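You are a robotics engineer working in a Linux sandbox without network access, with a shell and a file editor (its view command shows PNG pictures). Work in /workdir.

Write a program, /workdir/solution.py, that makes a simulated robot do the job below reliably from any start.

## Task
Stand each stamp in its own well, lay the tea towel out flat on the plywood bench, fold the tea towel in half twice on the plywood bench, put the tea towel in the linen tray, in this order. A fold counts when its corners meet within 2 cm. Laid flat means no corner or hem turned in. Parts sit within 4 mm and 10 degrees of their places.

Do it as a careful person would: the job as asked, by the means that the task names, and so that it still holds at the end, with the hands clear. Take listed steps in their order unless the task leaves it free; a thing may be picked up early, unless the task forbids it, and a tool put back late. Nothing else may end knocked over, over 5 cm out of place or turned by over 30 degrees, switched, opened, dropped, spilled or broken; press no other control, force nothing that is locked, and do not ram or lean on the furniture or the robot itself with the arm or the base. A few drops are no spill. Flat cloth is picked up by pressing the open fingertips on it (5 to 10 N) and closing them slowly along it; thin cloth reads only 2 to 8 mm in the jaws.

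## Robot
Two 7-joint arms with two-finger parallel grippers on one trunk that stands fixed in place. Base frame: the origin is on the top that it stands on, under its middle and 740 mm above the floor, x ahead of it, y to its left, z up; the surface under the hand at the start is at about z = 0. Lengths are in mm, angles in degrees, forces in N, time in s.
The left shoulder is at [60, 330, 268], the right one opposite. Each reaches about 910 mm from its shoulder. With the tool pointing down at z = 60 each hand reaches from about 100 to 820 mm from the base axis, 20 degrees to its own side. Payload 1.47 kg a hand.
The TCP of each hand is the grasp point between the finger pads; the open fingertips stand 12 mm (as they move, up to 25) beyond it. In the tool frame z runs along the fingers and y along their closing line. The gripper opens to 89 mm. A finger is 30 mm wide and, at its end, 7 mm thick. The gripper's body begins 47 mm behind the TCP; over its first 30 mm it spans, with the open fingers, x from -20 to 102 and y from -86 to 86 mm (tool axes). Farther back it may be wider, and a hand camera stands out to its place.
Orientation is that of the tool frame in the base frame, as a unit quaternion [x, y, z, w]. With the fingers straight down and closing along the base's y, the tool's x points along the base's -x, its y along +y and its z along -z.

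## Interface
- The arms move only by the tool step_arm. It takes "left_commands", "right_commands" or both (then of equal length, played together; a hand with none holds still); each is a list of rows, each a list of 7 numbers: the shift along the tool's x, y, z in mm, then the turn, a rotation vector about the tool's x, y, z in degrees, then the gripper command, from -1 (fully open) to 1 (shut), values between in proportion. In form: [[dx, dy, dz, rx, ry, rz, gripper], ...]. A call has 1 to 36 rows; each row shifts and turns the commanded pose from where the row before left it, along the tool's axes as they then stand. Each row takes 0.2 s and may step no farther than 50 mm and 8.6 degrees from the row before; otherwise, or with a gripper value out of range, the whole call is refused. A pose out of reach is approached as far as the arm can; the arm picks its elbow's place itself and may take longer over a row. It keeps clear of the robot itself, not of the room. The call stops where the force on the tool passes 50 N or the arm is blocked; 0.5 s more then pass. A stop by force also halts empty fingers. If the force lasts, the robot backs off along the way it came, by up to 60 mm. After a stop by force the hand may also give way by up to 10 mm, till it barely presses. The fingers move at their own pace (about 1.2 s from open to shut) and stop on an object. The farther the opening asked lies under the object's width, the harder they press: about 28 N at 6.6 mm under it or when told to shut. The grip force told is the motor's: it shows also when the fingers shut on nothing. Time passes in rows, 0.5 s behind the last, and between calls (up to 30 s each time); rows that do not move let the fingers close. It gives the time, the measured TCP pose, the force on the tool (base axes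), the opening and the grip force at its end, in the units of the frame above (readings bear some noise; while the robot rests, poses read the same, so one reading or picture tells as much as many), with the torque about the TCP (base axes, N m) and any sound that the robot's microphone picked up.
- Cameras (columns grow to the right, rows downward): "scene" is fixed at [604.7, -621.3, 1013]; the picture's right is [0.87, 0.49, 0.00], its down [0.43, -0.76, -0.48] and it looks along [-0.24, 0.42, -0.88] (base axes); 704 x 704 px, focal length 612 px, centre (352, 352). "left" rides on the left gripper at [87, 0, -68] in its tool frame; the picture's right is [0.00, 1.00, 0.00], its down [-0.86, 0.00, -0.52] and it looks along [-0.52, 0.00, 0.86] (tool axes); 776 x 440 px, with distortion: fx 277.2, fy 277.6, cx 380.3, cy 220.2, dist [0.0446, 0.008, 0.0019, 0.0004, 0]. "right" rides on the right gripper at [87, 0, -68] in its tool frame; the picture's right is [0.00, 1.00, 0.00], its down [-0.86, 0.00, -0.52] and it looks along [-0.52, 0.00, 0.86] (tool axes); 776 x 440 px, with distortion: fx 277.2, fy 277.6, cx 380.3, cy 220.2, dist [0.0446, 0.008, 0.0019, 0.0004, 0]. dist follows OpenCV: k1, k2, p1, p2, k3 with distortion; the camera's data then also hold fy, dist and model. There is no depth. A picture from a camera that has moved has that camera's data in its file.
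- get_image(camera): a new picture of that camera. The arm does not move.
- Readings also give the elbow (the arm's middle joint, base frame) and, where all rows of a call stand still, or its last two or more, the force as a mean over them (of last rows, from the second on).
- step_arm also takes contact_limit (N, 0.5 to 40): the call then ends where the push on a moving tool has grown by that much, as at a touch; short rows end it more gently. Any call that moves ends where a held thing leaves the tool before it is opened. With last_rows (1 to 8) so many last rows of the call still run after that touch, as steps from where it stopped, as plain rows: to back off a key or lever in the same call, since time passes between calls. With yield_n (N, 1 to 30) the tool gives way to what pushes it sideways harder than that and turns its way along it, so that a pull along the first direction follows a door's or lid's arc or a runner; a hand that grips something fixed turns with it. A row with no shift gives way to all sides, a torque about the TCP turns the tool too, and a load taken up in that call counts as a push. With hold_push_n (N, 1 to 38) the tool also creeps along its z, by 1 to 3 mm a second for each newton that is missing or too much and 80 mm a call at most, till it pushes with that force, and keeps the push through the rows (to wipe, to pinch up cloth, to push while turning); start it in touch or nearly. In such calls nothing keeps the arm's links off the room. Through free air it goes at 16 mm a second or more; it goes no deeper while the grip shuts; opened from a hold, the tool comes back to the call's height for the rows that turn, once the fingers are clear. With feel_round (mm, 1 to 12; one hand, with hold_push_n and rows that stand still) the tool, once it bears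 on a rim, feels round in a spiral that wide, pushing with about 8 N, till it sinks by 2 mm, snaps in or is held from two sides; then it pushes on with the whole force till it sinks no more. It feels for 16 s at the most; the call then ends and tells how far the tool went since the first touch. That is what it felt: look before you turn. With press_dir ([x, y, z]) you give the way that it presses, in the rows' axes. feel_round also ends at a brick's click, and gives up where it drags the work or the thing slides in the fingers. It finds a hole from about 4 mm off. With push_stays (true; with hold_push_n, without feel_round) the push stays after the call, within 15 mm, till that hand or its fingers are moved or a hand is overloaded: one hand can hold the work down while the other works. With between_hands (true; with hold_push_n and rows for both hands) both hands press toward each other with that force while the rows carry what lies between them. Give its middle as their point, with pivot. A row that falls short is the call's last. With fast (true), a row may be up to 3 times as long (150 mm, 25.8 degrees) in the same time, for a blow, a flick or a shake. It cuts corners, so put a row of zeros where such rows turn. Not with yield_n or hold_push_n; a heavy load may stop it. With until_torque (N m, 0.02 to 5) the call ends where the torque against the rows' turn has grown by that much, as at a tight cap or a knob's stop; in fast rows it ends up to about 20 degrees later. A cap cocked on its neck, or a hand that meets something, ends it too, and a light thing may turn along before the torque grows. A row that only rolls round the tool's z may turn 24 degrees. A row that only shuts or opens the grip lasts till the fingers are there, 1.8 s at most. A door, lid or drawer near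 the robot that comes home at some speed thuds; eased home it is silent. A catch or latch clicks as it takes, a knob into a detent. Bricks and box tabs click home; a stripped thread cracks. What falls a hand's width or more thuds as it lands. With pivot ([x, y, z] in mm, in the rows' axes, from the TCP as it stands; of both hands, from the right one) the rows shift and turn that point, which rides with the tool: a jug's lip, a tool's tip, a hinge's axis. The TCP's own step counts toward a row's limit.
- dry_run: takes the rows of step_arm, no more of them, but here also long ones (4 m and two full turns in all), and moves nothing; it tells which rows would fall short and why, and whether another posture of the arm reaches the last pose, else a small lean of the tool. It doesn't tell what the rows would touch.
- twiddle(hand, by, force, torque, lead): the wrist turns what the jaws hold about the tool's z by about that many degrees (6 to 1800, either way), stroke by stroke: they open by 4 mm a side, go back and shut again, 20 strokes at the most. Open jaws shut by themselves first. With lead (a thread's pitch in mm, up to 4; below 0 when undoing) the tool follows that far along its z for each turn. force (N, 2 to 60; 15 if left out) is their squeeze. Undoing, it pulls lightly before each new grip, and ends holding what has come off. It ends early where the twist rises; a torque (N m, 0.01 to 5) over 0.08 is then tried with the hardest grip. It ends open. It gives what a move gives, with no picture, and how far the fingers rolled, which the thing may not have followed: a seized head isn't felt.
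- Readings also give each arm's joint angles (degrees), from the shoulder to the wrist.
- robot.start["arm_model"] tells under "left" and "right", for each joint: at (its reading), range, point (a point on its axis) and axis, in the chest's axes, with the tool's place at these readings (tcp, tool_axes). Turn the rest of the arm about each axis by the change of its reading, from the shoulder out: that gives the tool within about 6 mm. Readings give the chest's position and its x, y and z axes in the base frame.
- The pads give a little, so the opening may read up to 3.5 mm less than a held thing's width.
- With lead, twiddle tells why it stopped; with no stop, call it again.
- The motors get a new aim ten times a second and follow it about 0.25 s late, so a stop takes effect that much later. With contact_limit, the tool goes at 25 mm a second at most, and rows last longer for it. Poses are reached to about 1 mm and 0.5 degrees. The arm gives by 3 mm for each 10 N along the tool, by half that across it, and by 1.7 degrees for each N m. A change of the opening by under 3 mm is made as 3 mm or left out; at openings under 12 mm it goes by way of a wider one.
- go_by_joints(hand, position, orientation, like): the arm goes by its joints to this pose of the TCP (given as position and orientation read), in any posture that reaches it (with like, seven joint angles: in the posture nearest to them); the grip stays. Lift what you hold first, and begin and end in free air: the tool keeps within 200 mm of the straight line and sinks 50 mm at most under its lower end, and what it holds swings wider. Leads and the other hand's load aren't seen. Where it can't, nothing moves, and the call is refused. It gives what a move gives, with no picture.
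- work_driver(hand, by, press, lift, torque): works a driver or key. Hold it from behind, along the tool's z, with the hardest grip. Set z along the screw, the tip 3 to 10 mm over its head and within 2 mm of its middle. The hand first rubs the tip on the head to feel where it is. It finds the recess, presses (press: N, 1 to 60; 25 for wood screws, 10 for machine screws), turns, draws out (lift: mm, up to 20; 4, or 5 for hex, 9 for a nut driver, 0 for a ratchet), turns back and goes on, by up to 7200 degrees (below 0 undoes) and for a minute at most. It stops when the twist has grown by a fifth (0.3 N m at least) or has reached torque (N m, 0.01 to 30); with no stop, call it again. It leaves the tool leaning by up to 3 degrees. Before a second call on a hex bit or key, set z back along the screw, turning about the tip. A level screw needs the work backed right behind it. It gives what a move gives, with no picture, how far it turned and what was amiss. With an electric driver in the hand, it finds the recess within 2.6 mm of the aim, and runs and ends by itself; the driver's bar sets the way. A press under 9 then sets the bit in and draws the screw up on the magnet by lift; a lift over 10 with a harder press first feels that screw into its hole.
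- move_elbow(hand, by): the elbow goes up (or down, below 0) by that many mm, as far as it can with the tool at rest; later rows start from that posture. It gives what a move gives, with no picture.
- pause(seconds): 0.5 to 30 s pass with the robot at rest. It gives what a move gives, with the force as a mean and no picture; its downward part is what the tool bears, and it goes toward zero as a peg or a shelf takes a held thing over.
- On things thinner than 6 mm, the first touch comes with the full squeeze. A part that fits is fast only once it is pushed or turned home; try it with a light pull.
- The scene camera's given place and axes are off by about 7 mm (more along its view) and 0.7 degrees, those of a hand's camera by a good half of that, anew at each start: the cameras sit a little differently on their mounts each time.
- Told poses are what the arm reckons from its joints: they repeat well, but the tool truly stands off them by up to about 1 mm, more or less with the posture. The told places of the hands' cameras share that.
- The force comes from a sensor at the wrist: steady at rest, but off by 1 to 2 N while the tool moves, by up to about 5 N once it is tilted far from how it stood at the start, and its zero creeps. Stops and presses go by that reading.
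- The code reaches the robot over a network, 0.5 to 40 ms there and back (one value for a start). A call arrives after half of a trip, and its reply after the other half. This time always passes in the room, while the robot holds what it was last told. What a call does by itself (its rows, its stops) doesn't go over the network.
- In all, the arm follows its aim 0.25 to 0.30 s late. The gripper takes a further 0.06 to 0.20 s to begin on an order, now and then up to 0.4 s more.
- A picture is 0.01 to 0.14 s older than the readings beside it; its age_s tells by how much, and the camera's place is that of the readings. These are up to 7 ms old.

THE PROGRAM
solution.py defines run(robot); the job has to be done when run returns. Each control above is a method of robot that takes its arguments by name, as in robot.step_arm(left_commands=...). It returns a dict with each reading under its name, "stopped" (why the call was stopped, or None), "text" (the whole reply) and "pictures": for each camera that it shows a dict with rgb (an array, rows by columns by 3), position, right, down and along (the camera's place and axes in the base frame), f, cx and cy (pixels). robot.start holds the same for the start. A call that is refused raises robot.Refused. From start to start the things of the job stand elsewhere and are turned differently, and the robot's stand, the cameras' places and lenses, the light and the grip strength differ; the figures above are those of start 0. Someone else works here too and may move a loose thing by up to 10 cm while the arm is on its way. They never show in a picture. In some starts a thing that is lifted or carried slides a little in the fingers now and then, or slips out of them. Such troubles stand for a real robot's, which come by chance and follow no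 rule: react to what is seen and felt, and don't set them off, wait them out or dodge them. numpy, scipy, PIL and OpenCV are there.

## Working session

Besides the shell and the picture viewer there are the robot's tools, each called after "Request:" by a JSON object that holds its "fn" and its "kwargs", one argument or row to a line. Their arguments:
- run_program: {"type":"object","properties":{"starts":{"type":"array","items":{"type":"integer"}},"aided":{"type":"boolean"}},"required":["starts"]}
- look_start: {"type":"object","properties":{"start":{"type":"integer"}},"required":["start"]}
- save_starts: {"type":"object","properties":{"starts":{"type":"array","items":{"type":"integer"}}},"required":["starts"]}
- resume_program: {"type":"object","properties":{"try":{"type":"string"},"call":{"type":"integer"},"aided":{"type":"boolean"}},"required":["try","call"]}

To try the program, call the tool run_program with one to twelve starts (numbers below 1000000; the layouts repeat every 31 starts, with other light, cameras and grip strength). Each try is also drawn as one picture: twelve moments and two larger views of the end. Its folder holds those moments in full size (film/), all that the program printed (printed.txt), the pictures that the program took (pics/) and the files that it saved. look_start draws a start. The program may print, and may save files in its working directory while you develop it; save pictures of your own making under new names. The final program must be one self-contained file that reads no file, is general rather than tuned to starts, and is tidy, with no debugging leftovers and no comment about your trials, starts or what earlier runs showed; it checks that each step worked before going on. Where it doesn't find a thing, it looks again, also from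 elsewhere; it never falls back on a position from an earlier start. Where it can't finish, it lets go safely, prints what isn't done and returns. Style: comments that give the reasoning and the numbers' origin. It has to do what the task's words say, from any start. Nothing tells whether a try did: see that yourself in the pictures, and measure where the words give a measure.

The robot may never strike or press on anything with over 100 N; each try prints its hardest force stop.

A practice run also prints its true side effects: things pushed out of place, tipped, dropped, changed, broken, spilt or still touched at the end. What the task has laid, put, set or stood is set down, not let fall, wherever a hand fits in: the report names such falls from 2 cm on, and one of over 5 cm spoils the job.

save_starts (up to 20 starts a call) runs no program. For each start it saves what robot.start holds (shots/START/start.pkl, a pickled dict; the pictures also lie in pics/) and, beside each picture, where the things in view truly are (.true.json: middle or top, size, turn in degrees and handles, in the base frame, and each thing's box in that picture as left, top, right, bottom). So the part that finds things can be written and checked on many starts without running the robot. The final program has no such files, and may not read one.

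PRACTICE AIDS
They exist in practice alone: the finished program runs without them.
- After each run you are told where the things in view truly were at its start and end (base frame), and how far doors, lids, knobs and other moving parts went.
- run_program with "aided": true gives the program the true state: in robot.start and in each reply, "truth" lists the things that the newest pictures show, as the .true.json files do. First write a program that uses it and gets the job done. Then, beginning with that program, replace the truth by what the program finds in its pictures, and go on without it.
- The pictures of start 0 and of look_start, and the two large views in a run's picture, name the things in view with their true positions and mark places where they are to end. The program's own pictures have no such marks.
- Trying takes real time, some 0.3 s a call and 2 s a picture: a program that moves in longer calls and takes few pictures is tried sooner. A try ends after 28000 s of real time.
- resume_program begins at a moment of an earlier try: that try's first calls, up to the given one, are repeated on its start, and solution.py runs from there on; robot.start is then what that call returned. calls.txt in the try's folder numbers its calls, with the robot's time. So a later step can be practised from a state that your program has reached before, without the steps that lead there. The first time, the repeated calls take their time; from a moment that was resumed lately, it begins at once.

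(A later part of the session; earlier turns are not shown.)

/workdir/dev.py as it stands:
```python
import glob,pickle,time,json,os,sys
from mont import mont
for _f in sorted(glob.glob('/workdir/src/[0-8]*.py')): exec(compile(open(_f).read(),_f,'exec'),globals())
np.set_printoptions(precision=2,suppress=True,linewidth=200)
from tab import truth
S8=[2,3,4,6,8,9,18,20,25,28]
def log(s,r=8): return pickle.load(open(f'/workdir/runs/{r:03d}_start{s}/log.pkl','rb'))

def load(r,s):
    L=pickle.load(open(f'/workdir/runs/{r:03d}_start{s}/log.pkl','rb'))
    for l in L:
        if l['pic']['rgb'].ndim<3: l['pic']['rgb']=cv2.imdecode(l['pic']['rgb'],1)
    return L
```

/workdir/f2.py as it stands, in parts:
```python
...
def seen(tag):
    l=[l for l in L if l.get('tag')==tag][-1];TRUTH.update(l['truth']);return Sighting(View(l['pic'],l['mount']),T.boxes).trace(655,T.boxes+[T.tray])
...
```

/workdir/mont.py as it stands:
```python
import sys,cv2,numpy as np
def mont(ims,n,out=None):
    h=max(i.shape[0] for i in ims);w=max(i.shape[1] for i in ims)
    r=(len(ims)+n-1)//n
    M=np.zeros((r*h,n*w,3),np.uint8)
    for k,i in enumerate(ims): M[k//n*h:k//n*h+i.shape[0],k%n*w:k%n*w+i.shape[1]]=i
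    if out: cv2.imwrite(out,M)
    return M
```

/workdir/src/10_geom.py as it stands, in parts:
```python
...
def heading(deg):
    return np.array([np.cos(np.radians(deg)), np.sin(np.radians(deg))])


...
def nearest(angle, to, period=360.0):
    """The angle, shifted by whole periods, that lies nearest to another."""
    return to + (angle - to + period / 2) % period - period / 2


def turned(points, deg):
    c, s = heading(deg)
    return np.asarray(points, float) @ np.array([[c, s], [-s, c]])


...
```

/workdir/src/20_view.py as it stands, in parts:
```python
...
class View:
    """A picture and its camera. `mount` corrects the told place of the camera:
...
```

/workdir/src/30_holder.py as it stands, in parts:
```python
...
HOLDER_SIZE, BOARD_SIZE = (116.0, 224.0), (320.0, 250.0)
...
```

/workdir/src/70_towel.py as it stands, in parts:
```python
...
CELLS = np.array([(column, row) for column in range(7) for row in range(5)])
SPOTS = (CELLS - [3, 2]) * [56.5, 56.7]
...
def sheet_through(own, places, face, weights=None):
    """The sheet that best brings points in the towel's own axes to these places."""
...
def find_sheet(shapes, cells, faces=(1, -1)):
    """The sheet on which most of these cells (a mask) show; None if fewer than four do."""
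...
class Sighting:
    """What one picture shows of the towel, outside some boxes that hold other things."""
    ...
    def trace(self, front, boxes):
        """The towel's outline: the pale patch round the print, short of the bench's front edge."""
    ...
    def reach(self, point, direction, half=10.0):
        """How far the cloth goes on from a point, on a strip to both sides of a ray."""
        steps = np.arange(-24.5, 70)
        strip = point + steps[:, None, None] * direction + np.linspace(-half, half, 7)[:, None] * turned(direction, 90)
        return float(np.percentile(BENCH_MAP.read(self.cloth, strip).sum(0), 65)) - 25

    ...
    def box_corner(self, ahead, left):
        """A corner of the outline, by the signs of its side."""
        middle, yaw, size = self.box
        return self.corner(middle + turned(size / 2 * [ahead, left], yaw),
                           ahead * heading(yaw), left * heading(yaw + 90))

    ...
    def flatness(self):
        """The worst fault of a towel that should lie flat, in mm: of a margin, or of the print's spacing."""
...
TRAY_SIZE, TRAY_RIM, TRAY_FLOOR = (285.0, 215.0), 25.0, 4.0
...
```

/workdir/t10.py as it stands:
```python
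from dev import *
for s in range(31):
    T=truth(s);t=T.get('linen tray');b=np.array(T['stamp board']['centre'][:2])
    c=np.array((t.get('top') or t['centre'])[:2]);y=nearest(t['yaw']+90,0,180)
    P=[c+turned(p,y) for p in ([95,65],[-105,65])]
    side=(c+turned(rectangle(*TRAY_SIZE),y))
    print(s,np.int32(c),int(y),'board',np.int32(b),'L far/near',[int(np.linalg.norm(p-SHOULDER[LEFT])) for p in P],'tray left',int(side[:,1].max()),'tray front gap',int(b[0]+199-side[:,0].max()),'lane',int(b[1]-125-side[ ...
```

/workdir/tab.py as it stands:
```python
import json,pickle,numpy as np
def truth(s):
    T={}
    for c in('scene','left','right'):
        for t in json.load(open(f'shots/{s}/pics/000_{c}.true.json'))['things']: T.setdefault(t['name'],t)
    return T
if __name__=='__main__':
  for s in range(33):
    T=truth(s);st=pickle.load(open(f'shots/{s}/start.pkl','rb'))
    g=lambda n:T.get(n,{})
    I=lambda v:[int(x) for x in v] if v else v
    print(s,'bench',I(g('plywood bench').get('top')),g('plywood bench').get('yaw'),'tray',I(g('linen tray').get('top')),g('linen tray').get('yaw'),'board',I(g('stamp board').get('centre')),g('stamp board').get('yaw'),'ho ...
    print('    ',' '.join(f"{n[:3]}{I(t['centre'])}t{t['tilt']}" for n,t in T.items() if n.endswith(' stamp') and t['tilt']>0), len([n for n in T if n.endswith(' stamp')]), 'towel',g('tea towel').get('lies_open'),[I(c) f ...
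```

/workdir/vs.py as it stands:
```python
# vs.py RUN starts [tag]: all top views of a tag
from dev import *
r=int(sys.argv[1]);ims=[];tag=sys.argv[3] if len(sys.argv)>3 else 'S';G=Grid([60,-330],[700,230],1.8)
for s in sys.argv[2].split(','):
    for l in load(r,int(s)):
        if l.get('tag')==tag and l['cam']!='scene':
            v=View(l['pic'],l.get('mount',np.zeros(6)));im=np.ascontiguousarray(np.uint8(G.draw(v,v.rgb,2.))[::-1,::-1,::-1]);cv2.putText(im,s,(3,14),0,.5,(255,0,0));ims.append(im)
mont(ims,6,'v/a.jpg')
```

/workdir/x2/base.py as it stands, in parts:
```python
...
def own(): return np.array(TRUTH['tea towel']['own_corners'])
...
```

```bash
cd /workdir && python vs.py 28 0,5,30,49,18 && for s in 0 5 49 18 1; do echo == $s; grep "EXP\|TRUTH" runs/028_start$s/notes.txt | sed -n '1,/EXP flat/p' | grep -v "beside\|pinched\|laid\|open \|TRUTH S\|TRUTH out\|TRUTH held\|TRUTH over" | cut -c1-130; done; cat src/90_main.py; grep -n "calibrate\|mount" src/60_stamps.py src/30_holder.py
```

```text
== 0
EXP seen inf (0.41, [102, 108, 278, 264, 305, 274]) [370. -55.] 603.0
EXP dirty 1
EXP grip dirty [10.4, 2.9]
EXP seen inf (0.79, [238, 271, 296, 313, 413, 379]) [370. -55.] 603.0
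EXP out [[2,1,-20],[-1,5,-12]]
EXP face l 2.0 [[8,1,-20]]
EXP face r 2.0 [[4,0,-16]]
  TRUTH hang (0.05, 457.0, [[644, -223, 18], [626, -202, 452], [624, 93, 456], [660, 78, 30]])
  TRUTH low (0.87, 95.0, [[621, -219, -3], [246, -201, 90], [247, 92, 95], [606, 84, 10]])
EXP over [[4,84,10],[16,-220,-2],[-348,106,11],[-344,-196,16]] 0.91
EXP seen inf (0.91, [361, 355, 304, 301, 488, 449]) [370. -55.] 603.0
EXP out [[-3,-5,5],[2,0,-10]]
EXP face l 2.0 [[-1,-1,-19]]
EXP face r 2.0 [[6,-2,-24]]
  TRUTH hang (0.06, 456.0, [[623, -204, 456], [638, -193, 19], [640, 115, 16], [626, 95, 449]])
  TRUTH low (0.9, 96.0, [[249, -203, 96], [626, -194, -9], [625, 112, -18], [248, 93, 89]])
EXP over [[27,113,-16],[27,-194,-13],[-409,84,1],[-409,-216,5]] 0.97
EXP seen 1.4 (1.0, [438, 439, 304, 310, 549, 522]) [370. -55.] 603.0
EXP flat ('face', 80, 130, 20) 2 [[-13,113,1],[-14,-197,1],[-452,87,1],[-452,-217,4]] 1.0
== 5
EXP seen inf (0.42, [92, 112, 274, 264, 302, 270]) [373. -50.] 606.0
EXP tug
EXP grip tug [11.3]
EXP seen inf (0.57, [117, 248, 277, 249, 341, 266]) [373. -50.] 606.0
EXP dirty 1
EXP grip dirty [2.9, 9.6]
EXP seen inf (0.79, [245, 317, 305, 310, 411, 419]) [373. -50.] 606.0
EXP out [[-5,-3,-9],[-3,4,-6]]
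EXP face l 1.9 [[0,-1,-17]]
EXP face r 1.9 [[1,-1,-18]]
  TRUTH hang (0.06, 450.0, [[620, 119, 15], [630, 100, 449], [628, -200, 450], [620, -182, 24]])
  TRUTH low (0.89, 89.0, [[631, 117, 3], [249, 98, 88], [249, -200, 89], [618, -192, -8]])
EXP over [[25,117,2],[15,-192,-8],[-313,95,5],[-340,-200,17]] 0.9
EXP seen inf (0.85, [298, 351, 310, 295, 476, 407]) [373. -50.] 606.0
EXP out [[-2,-3,-3],[-5,1,-15]]
EXP face l 2.4 [[3,0,-21]]
EXP face r 1.7 [[-2,0,-21]]
  TRUTH hang (0.07, 451.0, [[628, 100, 451], [638, 80, 14], [640, -222, 12], [629, -203, 450]])
  TRUTH low (0.89, 91.0, [[251, 99, 91], [629, 93, -8], [629, -211, -25], [253, -202, 88]])
EXP over [[25,93,-8],[35,-211,-26],[-414,100,1],[-403,-210,6]] 0.98
EXP seen 1.8 (1.0, [436, 435, 311, 304, 546, 520]) [373. -50.] 606.0
EXP flat ('face', 80, 130, 20) 2 [[-29,110,1],[-1,-193,1],[-465,96,1],[-436,-214,5]] 1.0
== 49
EXP seen inf (0.4, [95, 113, 274, 267, 303, 273]) [320.5 -34.4] 553.5
EXP dirty 1
EXP grip dirty [2.8, 2.8]
EXP seen inf (0.76, [259, 227, 309, 312, 435, 348]) [320.5 -34.4] 553.5
EXP out [[2,-1,-22],[-2,2,-10]]
EXP face l 2.0 [[8,0,-20]]
EXP face r 2.0 [[2,0,-19]]
  TRUTH hang (0.06, 456.0, [[590, -205, 19], [576, -184, 451], [574, 114, 456], [603, 98, 23]])
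  TRUTH low (0.88, 95.0, [[571, -203, -11], [197, -182, 90], [199, 111, 95], [568, 103, 2]])
EXP over [[14,103,2],[21,-203,-11],[-364,117,17],[-356,-183,30]] 0.93
EXP seen inf (0.93, [379, 377, 306, 299, 500, 468]) [320.5 -34.4] 553.5
EXP out [[0,-5,-4],[0,-2,-17]]
EXP face l 2.0 [[1,0,-20]]
EXP face r 2.0 [[4,-1,-26]]
  TRUTH hang (0.08, 456.0, [[574, -186, 456], [583, -173, 19], [601, 135, 19], [577, 114, 452]])
  TRUTH low (0.9, 95.0, [[200, -185, 95], [577, -175, -12], [572, 132, -22], [200, 113, 90]])
EXP over [[30,132,-26],[26,-175,-11],[-404,124,1],[-414,-187,7]] 0.98
EXP seen 1.1 (1.0, [438, 439, 310, 310, 548, 525]) [320.5 -34.4] 553.5
EXP flat ('face', 80, 130, 20) 2 [[-12,132,1],[-20,-178,1],[-452,123,1],[-458,-187,8]] 1.0
== 18
EXP seen inf (0.4, [95, 113, 274, 267, 303, 273]) [322.  -40.4] 555.0
EXP dirty 1
EXP grip dirty [3.2, 3.2]
EXP seen inf (0.76, [219, 240, 305, 312, 403, 365]) [322.  -40.4] 555.0
EXP out [[0,-1,-21],[-3,2,-12]]
EXP face l 2.1 [[6,0,-18]]
EXP face r 2.1 [[0,0,-19]]
  TRUTH hang (0.05, 455.0, [[590, -214, 18], [578, -191, 451], [577, 107, 455], [600, 92, 21]])
  TRUTH low (0.9, 103.0, [[576, -212, -24], [205, -190, 100], [204, 106, 103], [581, 95, -6]])
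EXP over [[27,95,-7],[33,-212,-24],[-406,112,3],[-404,-196,1]] 1.0
EXP seen 1.0 (1.0, [437, 435, 308, 306, 546, 520]) [322.  -40.4] 555.0
EXP flat ('face', 90, 130, 20) 1 [[-19,94,3],[-15,-214,1],[-454,112,3],[-452,-194,1]] 1.0
== 1
EXP seen inf (0.4, [106, 119, 276, 265, 306, 276]) [422. -11.] 657.0
EXP dirty 1
EXP grip dirty [10.6, 5.0]
EXP seen inf (0.77, [233, 238, 302, 313, 414, 359]) [422. -11.] 657.0
EXP out [[-3,-3,-11],[0,1,-15]]
EXP face l 2.0 [[1,-1,-17]]
EXP face r 2.0 [[4,0,-20]]
  TRUTH hang (0.07, 452.0, [[682, 161, 18], [682, 139, 450], [680, -162, 452], [699, -136, 20]])
  TRUTH low (0.89, 100.0, [[676, 164, -25], [306, 137, 99], [307, -160, 100], [676, -141, -22]])
EXP over [[31,164,-24],[31,-141,-26],[-406,134,1],[-401,-173,1]] 0.97
EXP seen 1.6 (1.0, [438, 435, 305, 305, 547, 517]) [422. -11.] 657.0
EXP flat ('face', 90, 130, 20) 1 [[-17,164,7],[-15,-141,1],[-454,133,1],[-449,-172,1]] 1.0


def job(robot):
    arms = Arms(robot)
    arms.go({hand: [PARKED[hand]] for hand in PARKED})
    stamps = StampJob(arms)
    X.update(VAR.get(ident(robot), {}))
    if X.get("stamps"):
        stamps.run()
    else:
        stamps.find_holder()
    towel = TowelJob(arms, [stamps.board, stamps.holder.box])
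    if not X.get("stamps"): towel.board_side = min(towel.board_side, min((t.get('centre') or t['top'])[1] for n, t in TRUTH.items() if n.endswith(' stamp')) - 45)
    towel.run()


def run(robot):
    robot = Spy(robot)  #DBG
    try: return job(robot)  #DBG
    finally: robot.save()  #DBG
    job(robot)
src/60_stamps.py:47:        """Find the holder from high up, and calibrate the camera on it."""
src/60_stamps.py:58:            result = calibrate(views, rough)
src/60_stamps.py:60:                self.arms.mount[LEFT], self.holder = result
src/60_stamps.py:62:                note("mount", result[0], self.holder.place, calibrate.rms)  #DBG
src/60_stamps.py:215:        remember(held=(held.k, held.base, held.axes), holder=self.holder.place, mount=self.arms.mount[LEFT], hand=self.arms.pose(LEFT), seated=set(self.seated))  #DBG
src/30_holder.py:112:def calibrate(views, rough):
src/30_holder.py:113:    """The camera's mount and the holder's place that fit views from all sides at once.
src/30_holder.py:114:    An error of the mount turns with the hand while the holder stays, which tells them apart.
src/30_holder.py:117:        view.remount(np.array([0, 0, depth, 0, 0, 0]))
src/30_holder.py:120:    # The mount is most uncertain along the view, which changes the holder's size in the picture.
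src/30_holder.py:126:    spread = np.array([4, 4, 10, 0.5, 0.5, 0.5])  # what the mount may be off by
src/30_holder.py:131:            view.remount(x[3:])
src/30_holder.py:139:    calibrate.rms = float(np.sqrt(np.mean(residuals(x) ** 2)))
```

View /workdir/v/a.jpg

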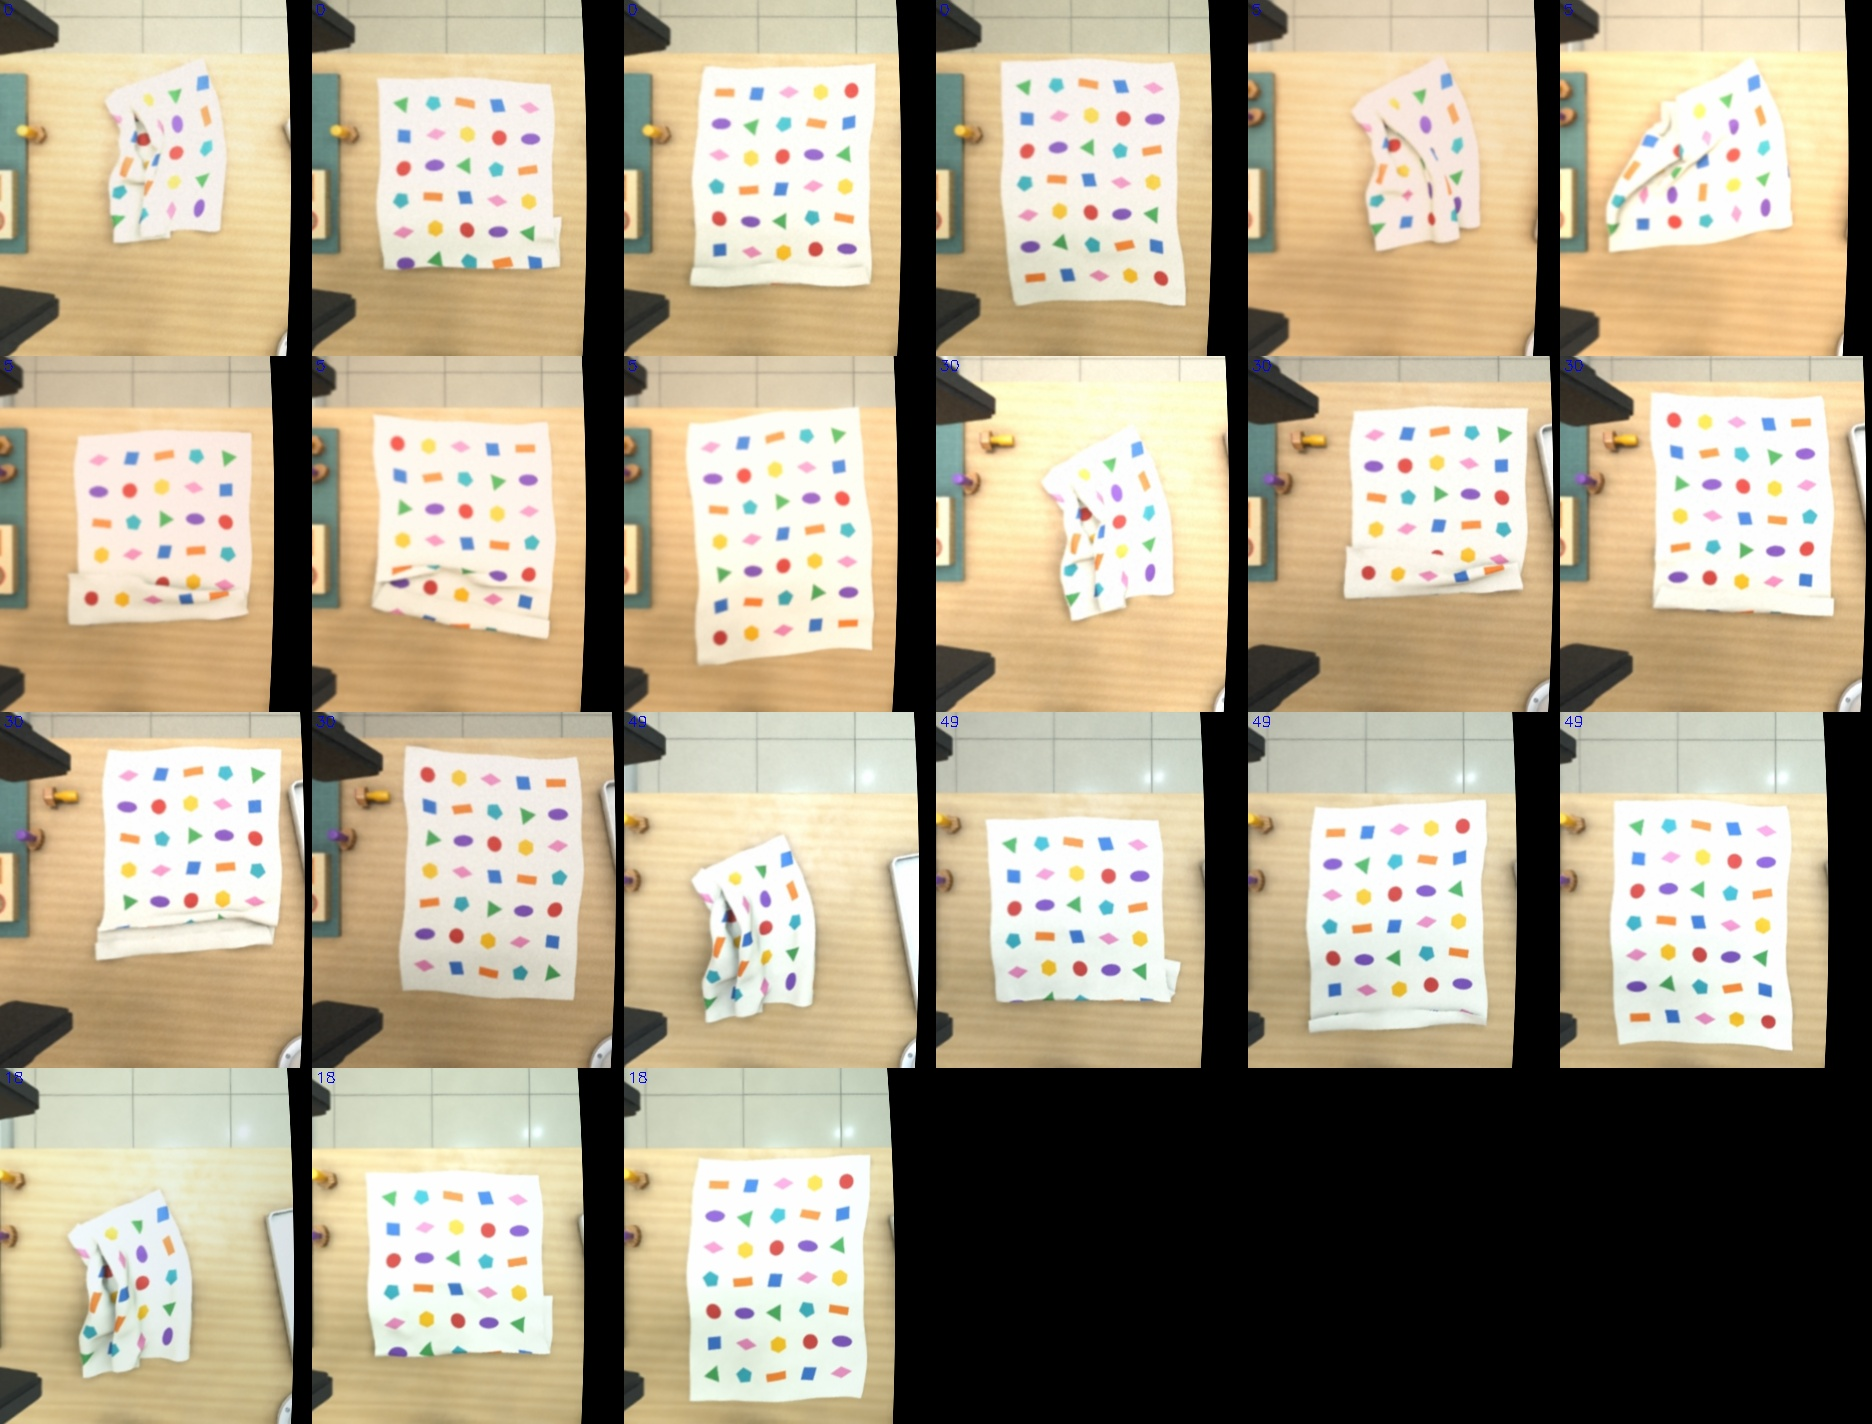

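```bash
cd /workdir && grep -B22 "EXP trouble" runs/028_start5/notes.txt | cut -c1-170; echo; grep -B18 "EXP trouble" runs/028_start18/notes.txt | cut -c1-170; python t10.py | head -40; cat f4.py fake.py | head -90
```

```text
  TRUTH laid (0.26, 33.0, [[324, 73, 4], [323, 62, 4], [343, 71, 33], [335, 56, 24]])
     pic 48 right
  TRUTH laid (0.26, 33.0, [[324, 73, 4], [323, 62, 4], [343, 71, 33], [335, 56, 24]])
     t 429.5 #200 l[342.8, 59.0, 39.4, -341.8, 17.4, -42.1] w23.5 F[0.3, 0.3, 0.0] E[232, 491, 450] r[342.9, -126.9, 39.5, -18.3, 17.3, 42.2] w23.5 F[-0.2, 0.5, 0.0] E[15
     t 431.7 #201 l[342.8, 87.6, 67.6, -341.8, 17.4, -42.1] w23.5 F[0.4, -0.2, 0.0] E[179, 529, 455] r[342.8, -155.2, 67.8, -18.4, 17.3, 42.3] w23.5 F[0.0, 0.2, 0.4] E[92
     t 433.7 #202 l[343.2, 76.3, 102.1, -341.8, 17.3, -42.0] w23.5 F[0.2, -0.1, -0.1] E[160, 532, 461] r[343.2, -155.6, 103.5, -18.4, 17.2, 42.3] w23.5 F[-0.3, 0.2, 0.1] 
     pic 49 scene
  TRUTH F2 (0.27, 26.0, [[324, 73, 2], [323, 62, 3], [333, 79, 1], [334, 60, 8]])
EXP F2 [-282,73,2] [-1,-11,1] [-1,19,-7] [10,-13,6] 20
     elbow right -275 [66.1, -606.0, 380.1] [67.7, -529.2, 489.0] [ 0.   0.1  0.2 -0.   0.   0.   0. ] 435.4
     t 443.0 #205 r[379.8, -429.8, 380.0, -200.0, 0.1, 0.0] w88.8 F[0.0, 0.3, -0.3] E[-35, -432, 530] 
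     elbow left 221 [160.9, 532.0, 461.9] [150.2, 497.3, 498.1] [-0.1 -0.1  0.1  0.1  0.1 -0.1  0. ] 444.5
     t 454.5 #207 l[410.2, -34.1, 55.3, -180.1, 1.1, -0.9] w79.7 F[0.2, 0.3, -0.2] E[218, 134, 427] 
     t 456.6 #208 l[409.9, -34.1, 25.4, -180.1, 1.1, -0.8] w79.7 F[0.2, 0.4, -0.5] E[222, 129, 416] 
     t 458.2 #209 l[407.5, -34.8, 23.0, -180.2, 4.5, -3.1] w79.7 F[0.4, 0.5, -0.2] E[223, 130, 416] 
EXP press -2.2966292134831505 [ 0.4  0.5 -0.2]
     t 461.6 #210 l[407.5, -34.8, 23.0, -180.2, 4.5, -3.1] w79.7 F[0.6, 0.3, -0.2] E[223, 130, 416] stopped in row 10 (left hand): the arm was blocked; the commanded pose
     t 462.4 #211 l[407.5, -34.8, 23.0, -180.2, 4.5, -3.1] w79.7 F[0.3, 0.2, -0.3] E[223, 130, 416] 
     t 464.1 #212 l[407.4, -34.6, 58.0, -180.2, 4.8, -3.3] w79.7 F[0.2, 0.5, -0.4] E[211, 134, 431] 
     t 465.0 #213 l[407.0, -33.9, 57.8, -180.2, 6.0, -4.1] w79.7 F[0.2, 0.6, -0.5] E[211, 134, 431] 
     short time: 465.0 left_position: [407.0, -33.9, 57.8] left_orientation: [0.998, 0.0, 0.052, -0.036] left_force: [0.2, 0.6, -0.5] left_torque: [-0.06, 0.01, -0.03] le
     t 466.0 #214 l[406.4, -33.3, 67.2, -180.2, 5.8, -4.1] w79.7 F[0.2, 0.3, -0.5] E[209, 136, 435] 
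EXP trouble T the left arm fell short

     t 319.3 #143 l[277.8, 87.2, 67.7, -341.7, 17.4, -42.1] w23.7 F[-0.1, 0.0, 1.7] E[200, 395, 523] r[287.2, -192.3, 67.8, -18.4, 17.3, 42.1] w23.7 F[-1.1, 0.0, 0.0] E[8
     t 320.9 #144 l[277.9, 87.6, 137.6, -341.6, 17.4, -42.0] w23.7 F[-0.4, -0.1, 1.5] E[123, 333, 559] r[287.2, -192.7, 137.6, -18.4, 17.3, 42.1] w23.7 F[-1.3, -0.1, -0.1
     pic 38 scene
  TRUTH F2 (0.27, 23.0, [[285, -174, 1], [285, -157, 1], [280, -168, 10], [276, -166, 2]])
EXP F2 [-275,-168,10] [-4,2,-8] [0,-17,0] [5,11,-9] 17
     elbow right -227 [-70.8, -539.0, 435.1] [-71.9, -445.2, 509.0] [ 0.6 -1.5 -0.7 -0.1 -0.1 -0.1  0. ] 322.4
     t 329.8 #147 r[380.1, -430.2, 379.9, -200.0, -0.0, -0.0] w88.3 F[-0.1, -0.2, 0.0] E[-12, -283, 553] 
     t 334.2 #148 l[350.0, -48.6, 55.2, -270.0, -0.0, 0.0] w80.0 F[-0.3, 0.1, 0.9] E[106, 58, 383] 
     t 336.0 #149 l[350.0, -48.7, 25.0, -270.0, -0.0, 0.0] w80.0 F[0.0, 0.2, 0.4] E[107, 54, 370] 
     t 337.4 #150 l[350.9, -48.5, 19.8, -270.2, -0.1, 0.1] w80.7 F[-1.0, 0.9, 4.2] E[109, 54, 366] 
EXP press -5.49662921348315 [-1.   0.9  4.2]
     t 340.2 #151 l[405.0, -39.9, 19.1, -270.2, 0.0, 0.2] w81.2 F[-2.5, -0.2, 6.8] E[157, 60, 346] 
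     t 343.4 #152 l[405.9, -39.7, 19.1, -186.1, 0.3, 0.1] w81.2 F[-0.6, 0.6, 6.5] E[142, 46, 308] 
     t 344.9 #153 l[405.8, -39.6, 53.4, -186.0, 0.3, 0.1] w80.0 F[-0.3, 0.1, 0.4] E[139, 44, 285] 
     elbow left -137 [139.0, 44.0, 285.0] [139.9, 44.1, 284.8] [-0.4  0.3 -2.   0.2 -0.1 -0.1  0. ] 345.8
     t 346.8 #155 l[405.3, -37.3, 101.5, -185.8, 0.2, 0.1] w80.0 F[-0.1, -0.2, 0.5] E[142, 46, 310] 
     short time: 346.8 left_position: [405.3, -37.3, 101.5] left_orientation: [0.999, -0.051, 0.002, 0.001] left_force: [-0.1, -0.2, 0.5] left_torque: [0.02, -0.03, 0.01]
     t 347.8 #156 l[405.1, -37.6, 114.0, -186.9, -0.1, 0.4] w80.0 F[-0.2, 0.1, 0.6] E[144, 49, 320] 
EXP trouble T the left arm fell short
0 [ 386 -426] 21 board [406 305] L far/near [768, 760] tray left -274 tray front gap 47 lane 454
1 [ 459 -359] 25 board [456 355] L far/near [746, 728] tray left -201 tray front gap 21 lane 431
2 [ 420 -326] -9 board [406 305] L far/near [763, 634] tray left -197 tray front gap 27 lane 377
3 [ 370 -462] -9 board [406 205] L far/near [850, 743] tray left -333 tray front gap 77 lane 413
4 [ 439 -366] -4 board [456 255] L far/near [797, 683] tray left -248 tray front gap 66 lane 378
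5 [ 386 -414] -12 board [406 305] L far/near [822, 699] tray left -279 tray front gap 57 lane 459
6 [ 335 -369] -6 board [356 255] L far/near [746, 648] tray left -247 tray front gap 67 lane 377
7 [ 483 -491] 5 board [456 205] L far/near [906, 826] tray left -371 tray front gap 20 lane 451
8 [ 418 -377] -23 board [456 255] L far/near [830, 670] tray left -222 tray front gap 63 lane 352
9 [ 469 -347] 8 board [456 255] L far/near [776, 693] tray left -220 tray front gap 29 lane 350
10 [ 375 -453] 23 board [406 205] L far/near [782, 788] tray left -298 tray front gap 56 lane 378
11 [ 411 -422] 12 board [456 255] L far/near [795, 748] tray left -287 tray front gap 82 lane 417
12 [ 301 -426] 27 board [356 255] L far/near [718, 755] tray left -265 tray front gap 78 lane 395
13 [ 428 -390] 14 board [456 255] L far/near [774, 726] tray left -251 tray front gap 62 lane 381
14 [ 456 -316] 4 board [456 305] L far/near [752, 654] tray left -198 tray front gap 49 lane 378
15 [ 441 -463] 16 board [456 255] L far/near [838, 803] tray left -320 tray front gap 47 lane 450
16 [ 458 -445] 14 board [456 255] L far/near [836, 788] tray left -306 tray front gap 32 lane 436
17 [ 437 -484] -1 board [456 205] L far/near [887, 795] tray left -374 tray front gap 73 lane 454
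18 [ 315 -377] 11 board [356 355] L far/near [709, 677] tray left -244 tray front gap 79 lane 474
19 [ 395 -401] 22 board [406 305] L far/near [749, 741] tray left -247 tray front gap 37 lane 427
20 [ 418 -323] -15 board [456 255] L far/near [771, 625] tray left -182 tray front gap 71 lane 312
21 [ 416 -408] -12 board [456 255] L far/near [834, 705] tray left -273 tray front gap 77 lane 403
22 [ 410 -373] -10 board [456 355] L far/near [797, 672] tray left -242 tray front gap 85 lane 472
23 [ 358 -465] 2 board [406 205] L far/near [825, 758] tray left -352 tray front gap 100 lane 432
24 [ 419 -474] 31 board [456 255] L far/near [809, 836] tray left -308 tray front gap 58 lane 438
25 [ 397 -365] -9 board [406 205] L far/near [781, 660] tray left -236 tray front gap 50 lane 316
26 [ 357 -434] 7 board [406 305] L far/near [787, 735] tray left -309 tray front gap 93 lane 489
27 [ 445 -329] -24 board [456 355] L far/near [809, 640] tray left -172 tray front gap 36 lane 402
28 [ 372 -340] 25 board [406 255] L far/near [680, 682] tray left -182 tray front gap 58 lane 312
29 [ 408 -337] 23 board [406 305] L far/near [702, 686] tray left -182 tray front gap 23 lane 362
30 [ 447 -416] 11 board [456 305] L far/near [812, 752] tray left -283 tray front gap 47 lane 463
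from fake import *
G['say']=lambda *a:None
for s in map(int,sys.argv[1].split(',')):
  for turn in (90,-90):
    print('start',s,turn);t=truth(s);b=np.array(t['stamp board']['centre'][:2]);a=A();tr=t['linen tray']
    T=TowelJob(a,[(b,0.0,BOARD_SIZE),(b-[70,0],0.0,HOLDER_SIZE)]);T.tray=(np.array((tr.get('top') or tr['centre'])[:2]),nearest(tr['yaw']+90,0,180),TRAY_SIZE);F=T.front=b[0]+199
    A.force=lambda s,h:np.array([0,0,7.]);a.now.update(left_torque=[0,0,0],right_torque=[0,0,0]);X.update(VAR[0],turn=turn);X.pop('order',0);LOG.append({});y=T.lane()[1];T.look=lambda *a:T.cloth.park(list(SIDE));e=107*np.sign(turn)
    def put(c): TRUTH['tea towel']=dict(own_corners=c,lies_open=1,top_z=1)
    flat=lambda o:put([[F+o,y+151,1],[F+o-440,y+151,1],[F+o-440,y-151,1],[F+o,y-151,1]])
    flat(-25)
    def tw_(tag,**k):
        if tag=='out' and X['name'] in('F1','clean'): flat(28)
        if tag=='over': flat(20)
        if tag=='back': put([[F-5,y+151,1],[F-5,y+151,1],[F-5,y-151,1],[F-5,y-151,1]])
        if tag=='out' and X['name']=='F2': put([[F+30,y+e,1],[F+30,y+e,1],[F-280,y+e,1],[F-280,y+e,1]])
        if tag=='apex' and X['name']=='F2': put([[F-200,y+e,1]]*4)
    G['tw']=tw_;G['setup']('clean');G['take_corners'](T,G['slide_out'](T,np.array([[F-25,y+151],[F-30,y-151]])));G['face_over'](T,80,130,20);T.cloth.park(list(SIDE));flat(-18)
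    G['setup']('F1');G['f1'](T,*X['f1'])
    G['corners4']=lambda s:(np.array([[F-50,y+107],[F-50,y-107]]),np.array([[F-360,y+107],[F-360,y-107]]))
    G['setup']('F2');p=G['f2'](T,*X['f2']);put([[F+30,y+151,1]]*4);G['corners4']=lambda s:(np.array([[F-42,y+80],[F-42,y-80]]),np.array([[F-257,y+80],[F-257,y-80]]))
    G['setup']('T');G['t7'](T,p,*X['t']);G['setup']('park');T.cloth.park(list(SIDE))
# fake.py: run the experiment's later phases against a kinematic dummy, to catch plain errors
import sys,types,numpy as np
src=open('/workdir/solution.py').read();G={};exec(compile(src,'solution.py','exec'),G)
from dev import load,truth
from ik import Arm
globals().update({k:v for k,v in G.items() if k[0]!='_' and k!='load'})
class A(G['Arms']):
    def __init__(s):
        s.poses={h:PARKED[h].copy() for h in PARKED};s.mount={h:np.zeros(6) for h in PARKED};s.now={'stopped':None};s.rowsn=0
        s.robot=types.SimpleNamespace(get_image=lambda camera:LOG.append({}));s.k={h:Arm(h) for h in PARKED}
        for h in PARKED:
            t,R=s.k[h].fk(s.k[h].q)[:2];p0=pose_of(t,R,easy_yaw(h,t)+s.k[h].q[6]*SIDE[h],89)
            for u in np.linspace(0,1,40): p=p0+(PARKED[h]-p0)*u;s.k[h].go(p[:3],tool_axes(p))
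    def width(s,h): return 4.0
    def step(s,paths,**o):
        bad={}
        for h,p in paths.items():
            for q in p:
                e=s.k[h].go(q[:3],tool_axes(q));el=s.k[h].elbow
                if e[0]>2 or e[1]>1.5 or el[0]<-100: bad[h]=(np.int32(changed(q,back=-TIP)[:6]).tolist(),np.int32(e).tolist(),np.int32(s.k[h].q).tolist(),np.int32(el).tolist())
            s.poses[h]=np.array(p[-1]);s.rowsn+=len(p)
        if '-v' in sys.argv: print(X.get('name'),*[(h[0],np.int32(s.tip(h)).tolist(),np.int32(s.poses[h][3:]).tolist(),np.int32(s.k[h].q[4:]).tolist(),np.int32(s.k[h].elbow).tolist()) for h in paths])
        if bad: print('   BAD',X.get('name'),bad)
    def raise_elbow(s,h): s.k[h].raise_elbow()
```

```bash
cd /workdir && cat > g1.py <<'E'
from dev import *
def setup_(s):
    t=truth(s);b=np.array(t['stamp board']['centre'][:2]);tr=t['linen tray']
    return b[0]+199,[(b,0.0,BOARD_SIZE),(b-[70,0],0.0,HOLDER_SIZE)],(np.array((tr.get('top') or tr['centre'])[:2]),nearest(tr['yaw']+90,0,180),TRAY_SIZE)
def sight(l,s,z=2.):
    F,boxes,tray=setup_(s);return Sighting(View(l['pic'],l.get('mount',np.zeros(6))),boxes,z).trace(F,boxes+[tray])
S28=[0,1,5,18,22,26,30,31,32,36,49,57]
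if __name__=='__main__':
  M=[];C=[]
  for s in S28:
    l=[l for l in load(28,s) if l.get('tag')=='S'][-1];seen=sight(l,s);sh=find_sheet(seen.shapes,np.ones(35,bool));sh=sheet_through(SPOTS,seen.places,sh.face)
    c=np.array(l['truth']['tea towel']['own_corners'])[:,:2];o=sh.own(c);k=np.lexsort(np.sign(o).T[::-1]);M.append(sh.own(seen.places));C.append(o[k])
    bc=np.array([seen.box_corner(a,b) for a in (1,-1) for b in (1,-1)]);e=np.array([bc[np.linalg.norm(bc-p,axis=1).argmin()]-p for p in c[k]])
    print(s,sh.face,np.int32(o[k]).tolist(),'outline-truth',np.round(sh.own(sh.middle+e)).astype(int).tolist(),round(seen.flatness(),1))
  M=np.array(M);print(np.round((M.mean(0)-SPOTS).reshape(7,5,2)).astype(int).tolist());print('sd',M.std(0).max(0),M.std(0).mean(0),np.mean(C,0),np.std(C,0))
  print(np.linalg.lstsq(CELLS-[3,2],M.mean(0),rcond=None)[0])
E
python g1.py; grep -n "BOARD_SIZE\|HOLDER_SIZE" src/*.py | head
```

```text
0 1 [[-226, -162], [-218, 141], [212, -152], [220, 157]] outline-truth [[-1, -2], [-1, 6], [-2, -4], [-1, 1]] 1.4
1 1 [[-223, -162], [-213, 142], [214, -148], [221, 156]] outline-truth [[-5, -4], [-1, 5], [-3, -6], [-1, 0]] 1.6
5 -1 [[-225, -164], [-219, 146], [210, -146], [216, 157]] outline-truth [[3, -2], [3, 3], [2, -7], [-2, 0]] 1.8
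18 -1 [[-221, -166], [-215, 141], [215, -149], [219, 156]] outline-truth [[-3, 2], [0, 6], [-4, -7], [0, -1]] 1.0
22 1 [[-216, -164], [-206, 143], [223, -149], [232, 156]] outline-truth [[-5, -2], [-3, 4], [-4, -6], [-4, 0]] inf
26 1 [[-225, -166], [-215, 140], [214, -150], [217, 154]] outline-truth [[0, 2], [0, 6], [-2, -5], [1, 2]] 1.4
30 1 [[-227, -165], [-219, 141], [213, -152], [217, 153]] outline-truth [[2, 0], [2, 7], [0, -3], [1, 4]] 0.8
31 1 [[-224, -166], [-218, 144], [213, -150], [220, 157]] outline-truth [[-2, -1], [-1, 5], [-1, -6], [0, 0]] 1.4
32 -1 [[-225, -165], [-220, 147], [213, -147], [219, 160]] outline-truth [[1, -1], [2, 2], [-1, -8], [0, -3]] 1.3
36 1 [[-226, -164], [-217, 141], [209, -153], [216, 155]] outline-truth [[0, 0], [2, 4], [0, -4], [2, 2]] 1.2
49 1 [[-223, -165], [-218, 144], [214, -153], [220, 156]] outline-truth [[-3, 0], [1, 4], [-3, -5], [0, 2]] 1.1
57 -1 [[-225, -163], [-220, 145], [214, -150], [219, 159]] outline-truth [[1, -2], [3, 2], [-2, -6], [0, -4]] 1.3
[[[-7, -9], [-3, -9], [-2, -9], [2, -7], [0, -6]], [[-6, -3], [-3, -1], [-1, 0], [4, 1], [0, 0]], [[-5, 3], [-3, 3], [1, 2], [5, 2], [0, 2]], [[-3, 2], [-3, 3], [3, 5], [6, 6], [1, 7]], [[-2, 3], [-2, 4], [5, 4], [6, 3], [2, 2]], [[-2, -3], [-1, -3], [-13, -2], [6, -1], [3, 0]], [[-2, -2], [1, 0], [7, 2], [6, 2], [4, 1]]]
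sd [62.72  1.08] [3.64 0.5 ] [[-224.28 -164.83]
 [-217.04  143.56]
 [ 214.06 -150.41]
 [ 220.12  156.81]] [[2.67 1.43]
 [3.84 2.12]
 [3.24 2.1 ]
 [3.88 1.83]]
[[57.07  0.88]
 [ 1.75 57.19]]
src/30_holder.py:15:HOLDER_SIZE, BOARD_SIZE = (116.0, 224.0), (320.0, 250.0)
src/30_holder.py:24:        self.box = self.middle, self.yaw, HOLDER_SIZE
src/30_holder.py:54:    shapes = [(rectangle(*HOLDER_SIZE), HOLDER_PAINT)]
src/30_holder.py:71:    drawing *= (box_distance(cells, ([0, 0], 0, HOLDER_SIZE)) < -2)[..., None]
src/30_holder.py:99:    border, along = outline(rectangle(*HOLDER_SIZE), 6.0)
src/60_stamps.py:61:                self.board = self.holder.point([BOARD_AHEAD, 0]), self.holder.yaw, BOARD_SIZE
src/80_fold.py:171:            self.front = self.front or seen.front_edge(self.boxes[0][0][0] + BOARD_SIZE[0] / 2 + 10)
```

```bash
cd /workdir && cp -r src src_old && cat > g2.py <<'E'
from g1 import *
def corner(self,guess,u,v,a=12,b=32):
    guess=Sighting.corner(self,guess,u,v)
    for way,other in ((u,v),(v,u))*2:
        near,far=(self.reach(guess-20*way-d*other,way,5.)-20 for d in (a,b))
        guess=guess+way*(near+np.clip(near-far,-8,8)*a/(b-a))
    return guess
R={}
for s in S28:
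    l=[l for l in load(28,s) if l.get('tag')=='S'][-1];seen=sight(l,s);sh=find_sheet(seen.shapes,np.ones(35,bool))
    c=np.array(l['truth']['tea towel']['own_corners'])[:,:2];o=sh.own(c);k=np.lexsort(np.sign(o).T[::-1]);m,yaw,size=seen.box
    for ab in ((12,32),(10,25),(15,40),(9,20)):
        bc=np.array([corner(seen,m+turned(size/2*[a,b],yaw),a*heading(yaw),b*heading(yaw+90),*ab) for a in (1,-1) for b in (1,-1)]);e=np.array([bc[np.linalg.norm(bc-p,axis=1).argmin()]-p for p in c[k]])
        e=sh.own(sh.middle+e);R.setdefault(ab,[]).append(e-e.mean(0))
for ab,e in R.items(): print(ab,np.mean(e,0).round(1).tolist(),np.std(e,0).round(1).tolist())
E
python g2.py; sed -n '/^def share_out/,/^def pair_at/p' src/80_fold.py; cat mk.py bx.sh build.sh x2/ident.py | cut -c1-300; sed -n '/def run/,$p' src/60_stamps.py
```

```text
(12, 32) [[-1.2, -0.9], [0.0, 1.6], [0.4, -1.7], [0.8, 1.1]] [[1.5, 1.0], [0.7, 0.7], [1.0, 0.9], [1.5, 0.9]]
(10, 25) [[-1.1, -0.9], [0.2, 1.7], [0.5, -1.5], [0.4, 0.8]] [[1.3, 1.0], [0.7, 0.6], [1.0, 0.7], [1.5, 0.7]]
(15, 40) [[-1.2, -0.5], [0.3, 1.5], [-0.1, -1.9], [1.0, 0.9]] [[1.6, 1.3], [0.9, 0.8], [1.0, 1.0], [1.7, 1.0]]
(9, 20) [[-1.2, -0.8], [0.1, 1.5], [0.7, -1.2], [0.4, 0.5]] [[1.4, 1.0], [0.9, 0.7], [1.0, 0.9], [1.4, 0.8]]
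def share_out(pair, end):
    """Which hand takes which of two points, with which yaw, so that they can go on to lie side by side
    round `end`. The cameras face away from each other, unless there is room for one between the hands."""
    span, options = np.linalg.norm(pair[0] - pair[1]), []
    for left, right in (pair, pair[::-1]):
        points, bar = {LEFT: left, RIGHT: right}, bearing(left - right)
        turn = nearest(90 - bar, 0)
        for inward in (None, LEFT, RIGHT) if span > 215 else (None,):
            cost, yaws = abs(turn) / 60 + max(abs(turn) - 125, 0) + 0.2 * bool(inward), {}
            for hand, point in points.items():
                first, last = easy_yaw(hand, point), easy_yaw(hand, end + [0, SIDE[hand] * span / 2])
                yaws[hand] = nearest(bar + 180 * ((hand == LEFT) != (hand == inward)), (first + last - turn) / 2)
                wrist = max(abs(yaws[hand] - first), abs(yaws[hand] + turn - last))
                lean = tip_pose(hand, at_height(point, 0.0), yaws[hand], 0, level=True)[4]
                cost += max(wrist - 155, 0) + wrist / 200 + abs(lean) / 8
            options.append((cost, points, yaws))
    return min(options, key=lambda option: option[0])[1:]


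def pair_at(middle, deg, span):
import subprocess,py_compile
def mk(exp,V):
    open('/workdir/solution.py','w').write(subprocess.getoutput(f'cat /workdir/src/*.py /workdir/x2/ident.py {exp}')+'\nVAR=%r\n'%V);py_compile.compile('/workdir/solution.py',doraise=True)
#!/bin/sh
# bx.sh 'VAR dict'
cd /workdir; (cat src/*.py x2/ident.py; echo "VAR=$1") > solution.py; python3 -m py_compile solution.py
#!/bin/sh
# build.sh [final]
cd /workdir
if [ "$1" = final ]; then cat src/*.py | python3 -c "
import sys
out=[];dedent=None
for l in sys.stdin.read().split('\n'):
    if l.endswith('#DBG'): continue
    out.append(l)
print('\n'.join(out).rstrip())" > solution.py
else cat src/*.py > solution.py; fi
python3 -m py_compile solution.py && wc -l solution.py

IDENT={3: [401, 231, 1017, -207, 912], 39: [389, 252, 1029, -99, 926], 23: [349, 179, 933, 74, 915], 33: [356, 296, 916, -531, 750], 8: [383, 260, 1053, 54, 892], 5: [465, 357, 1419, -312, 1543], 17: [417, 201, 398, -921, 790], 35: [384, 259, 1372, 170, 1568], 26: [471, 399, 1056, -300, 829], 27: [4
def ident(robot): return min(IDENT,key=lambda s:np.abs(np.array(IDENT[s])-(list(robot.start["left_position"])[:2]+list(robot.start["pictures"]["scene"]["position"]))).sum())
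    def run(self):
        """Seat all stamps, and check them. Returns the names of those that aren't in their wells."""
        self.find_holder()
        self.survey(range(8))
        for k in self.stamps: compare(self.stamps[k])  #DBG
        checks = 0
        for _ in range(45):
            if not self.stamps:
                self.seated = self.check_wells()
                checks += 1
                if len(self.seated) == 8 or checks > 3:
                    break
                self.survey(set(range(8)) - self.seated)
                continue
            # Standing stamps first: that frees the board for standing the lying ones up.
            stamp = min(self.stamps.values(), key=lambda s: (s.tilt > 45, s.tilt > 45 and not self.is_ready(s), s.k))
            try:
                if stamp.tilt < 45:
                    self.seat(stamp.k)
                elif self.is_ready(stamp):
                    self.stand_up(stamp.k)
                else:
                    self.lay_ready(stamp.k)
            except Trouble as trouble:
                say("TROUBLE", NAMES[stamp.k], trouble, self.arms.pose(LEFT))  #DBG
                self.arms.look(LEFT)  #DBG
                self.release()
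                self.survey(set(range(8)) - self.seated)
        say("seated", len(self.seated), self.arms.now["time"])  #DBG
        return [NAMES[k] for k in range(8) if k not in self.seated]
```

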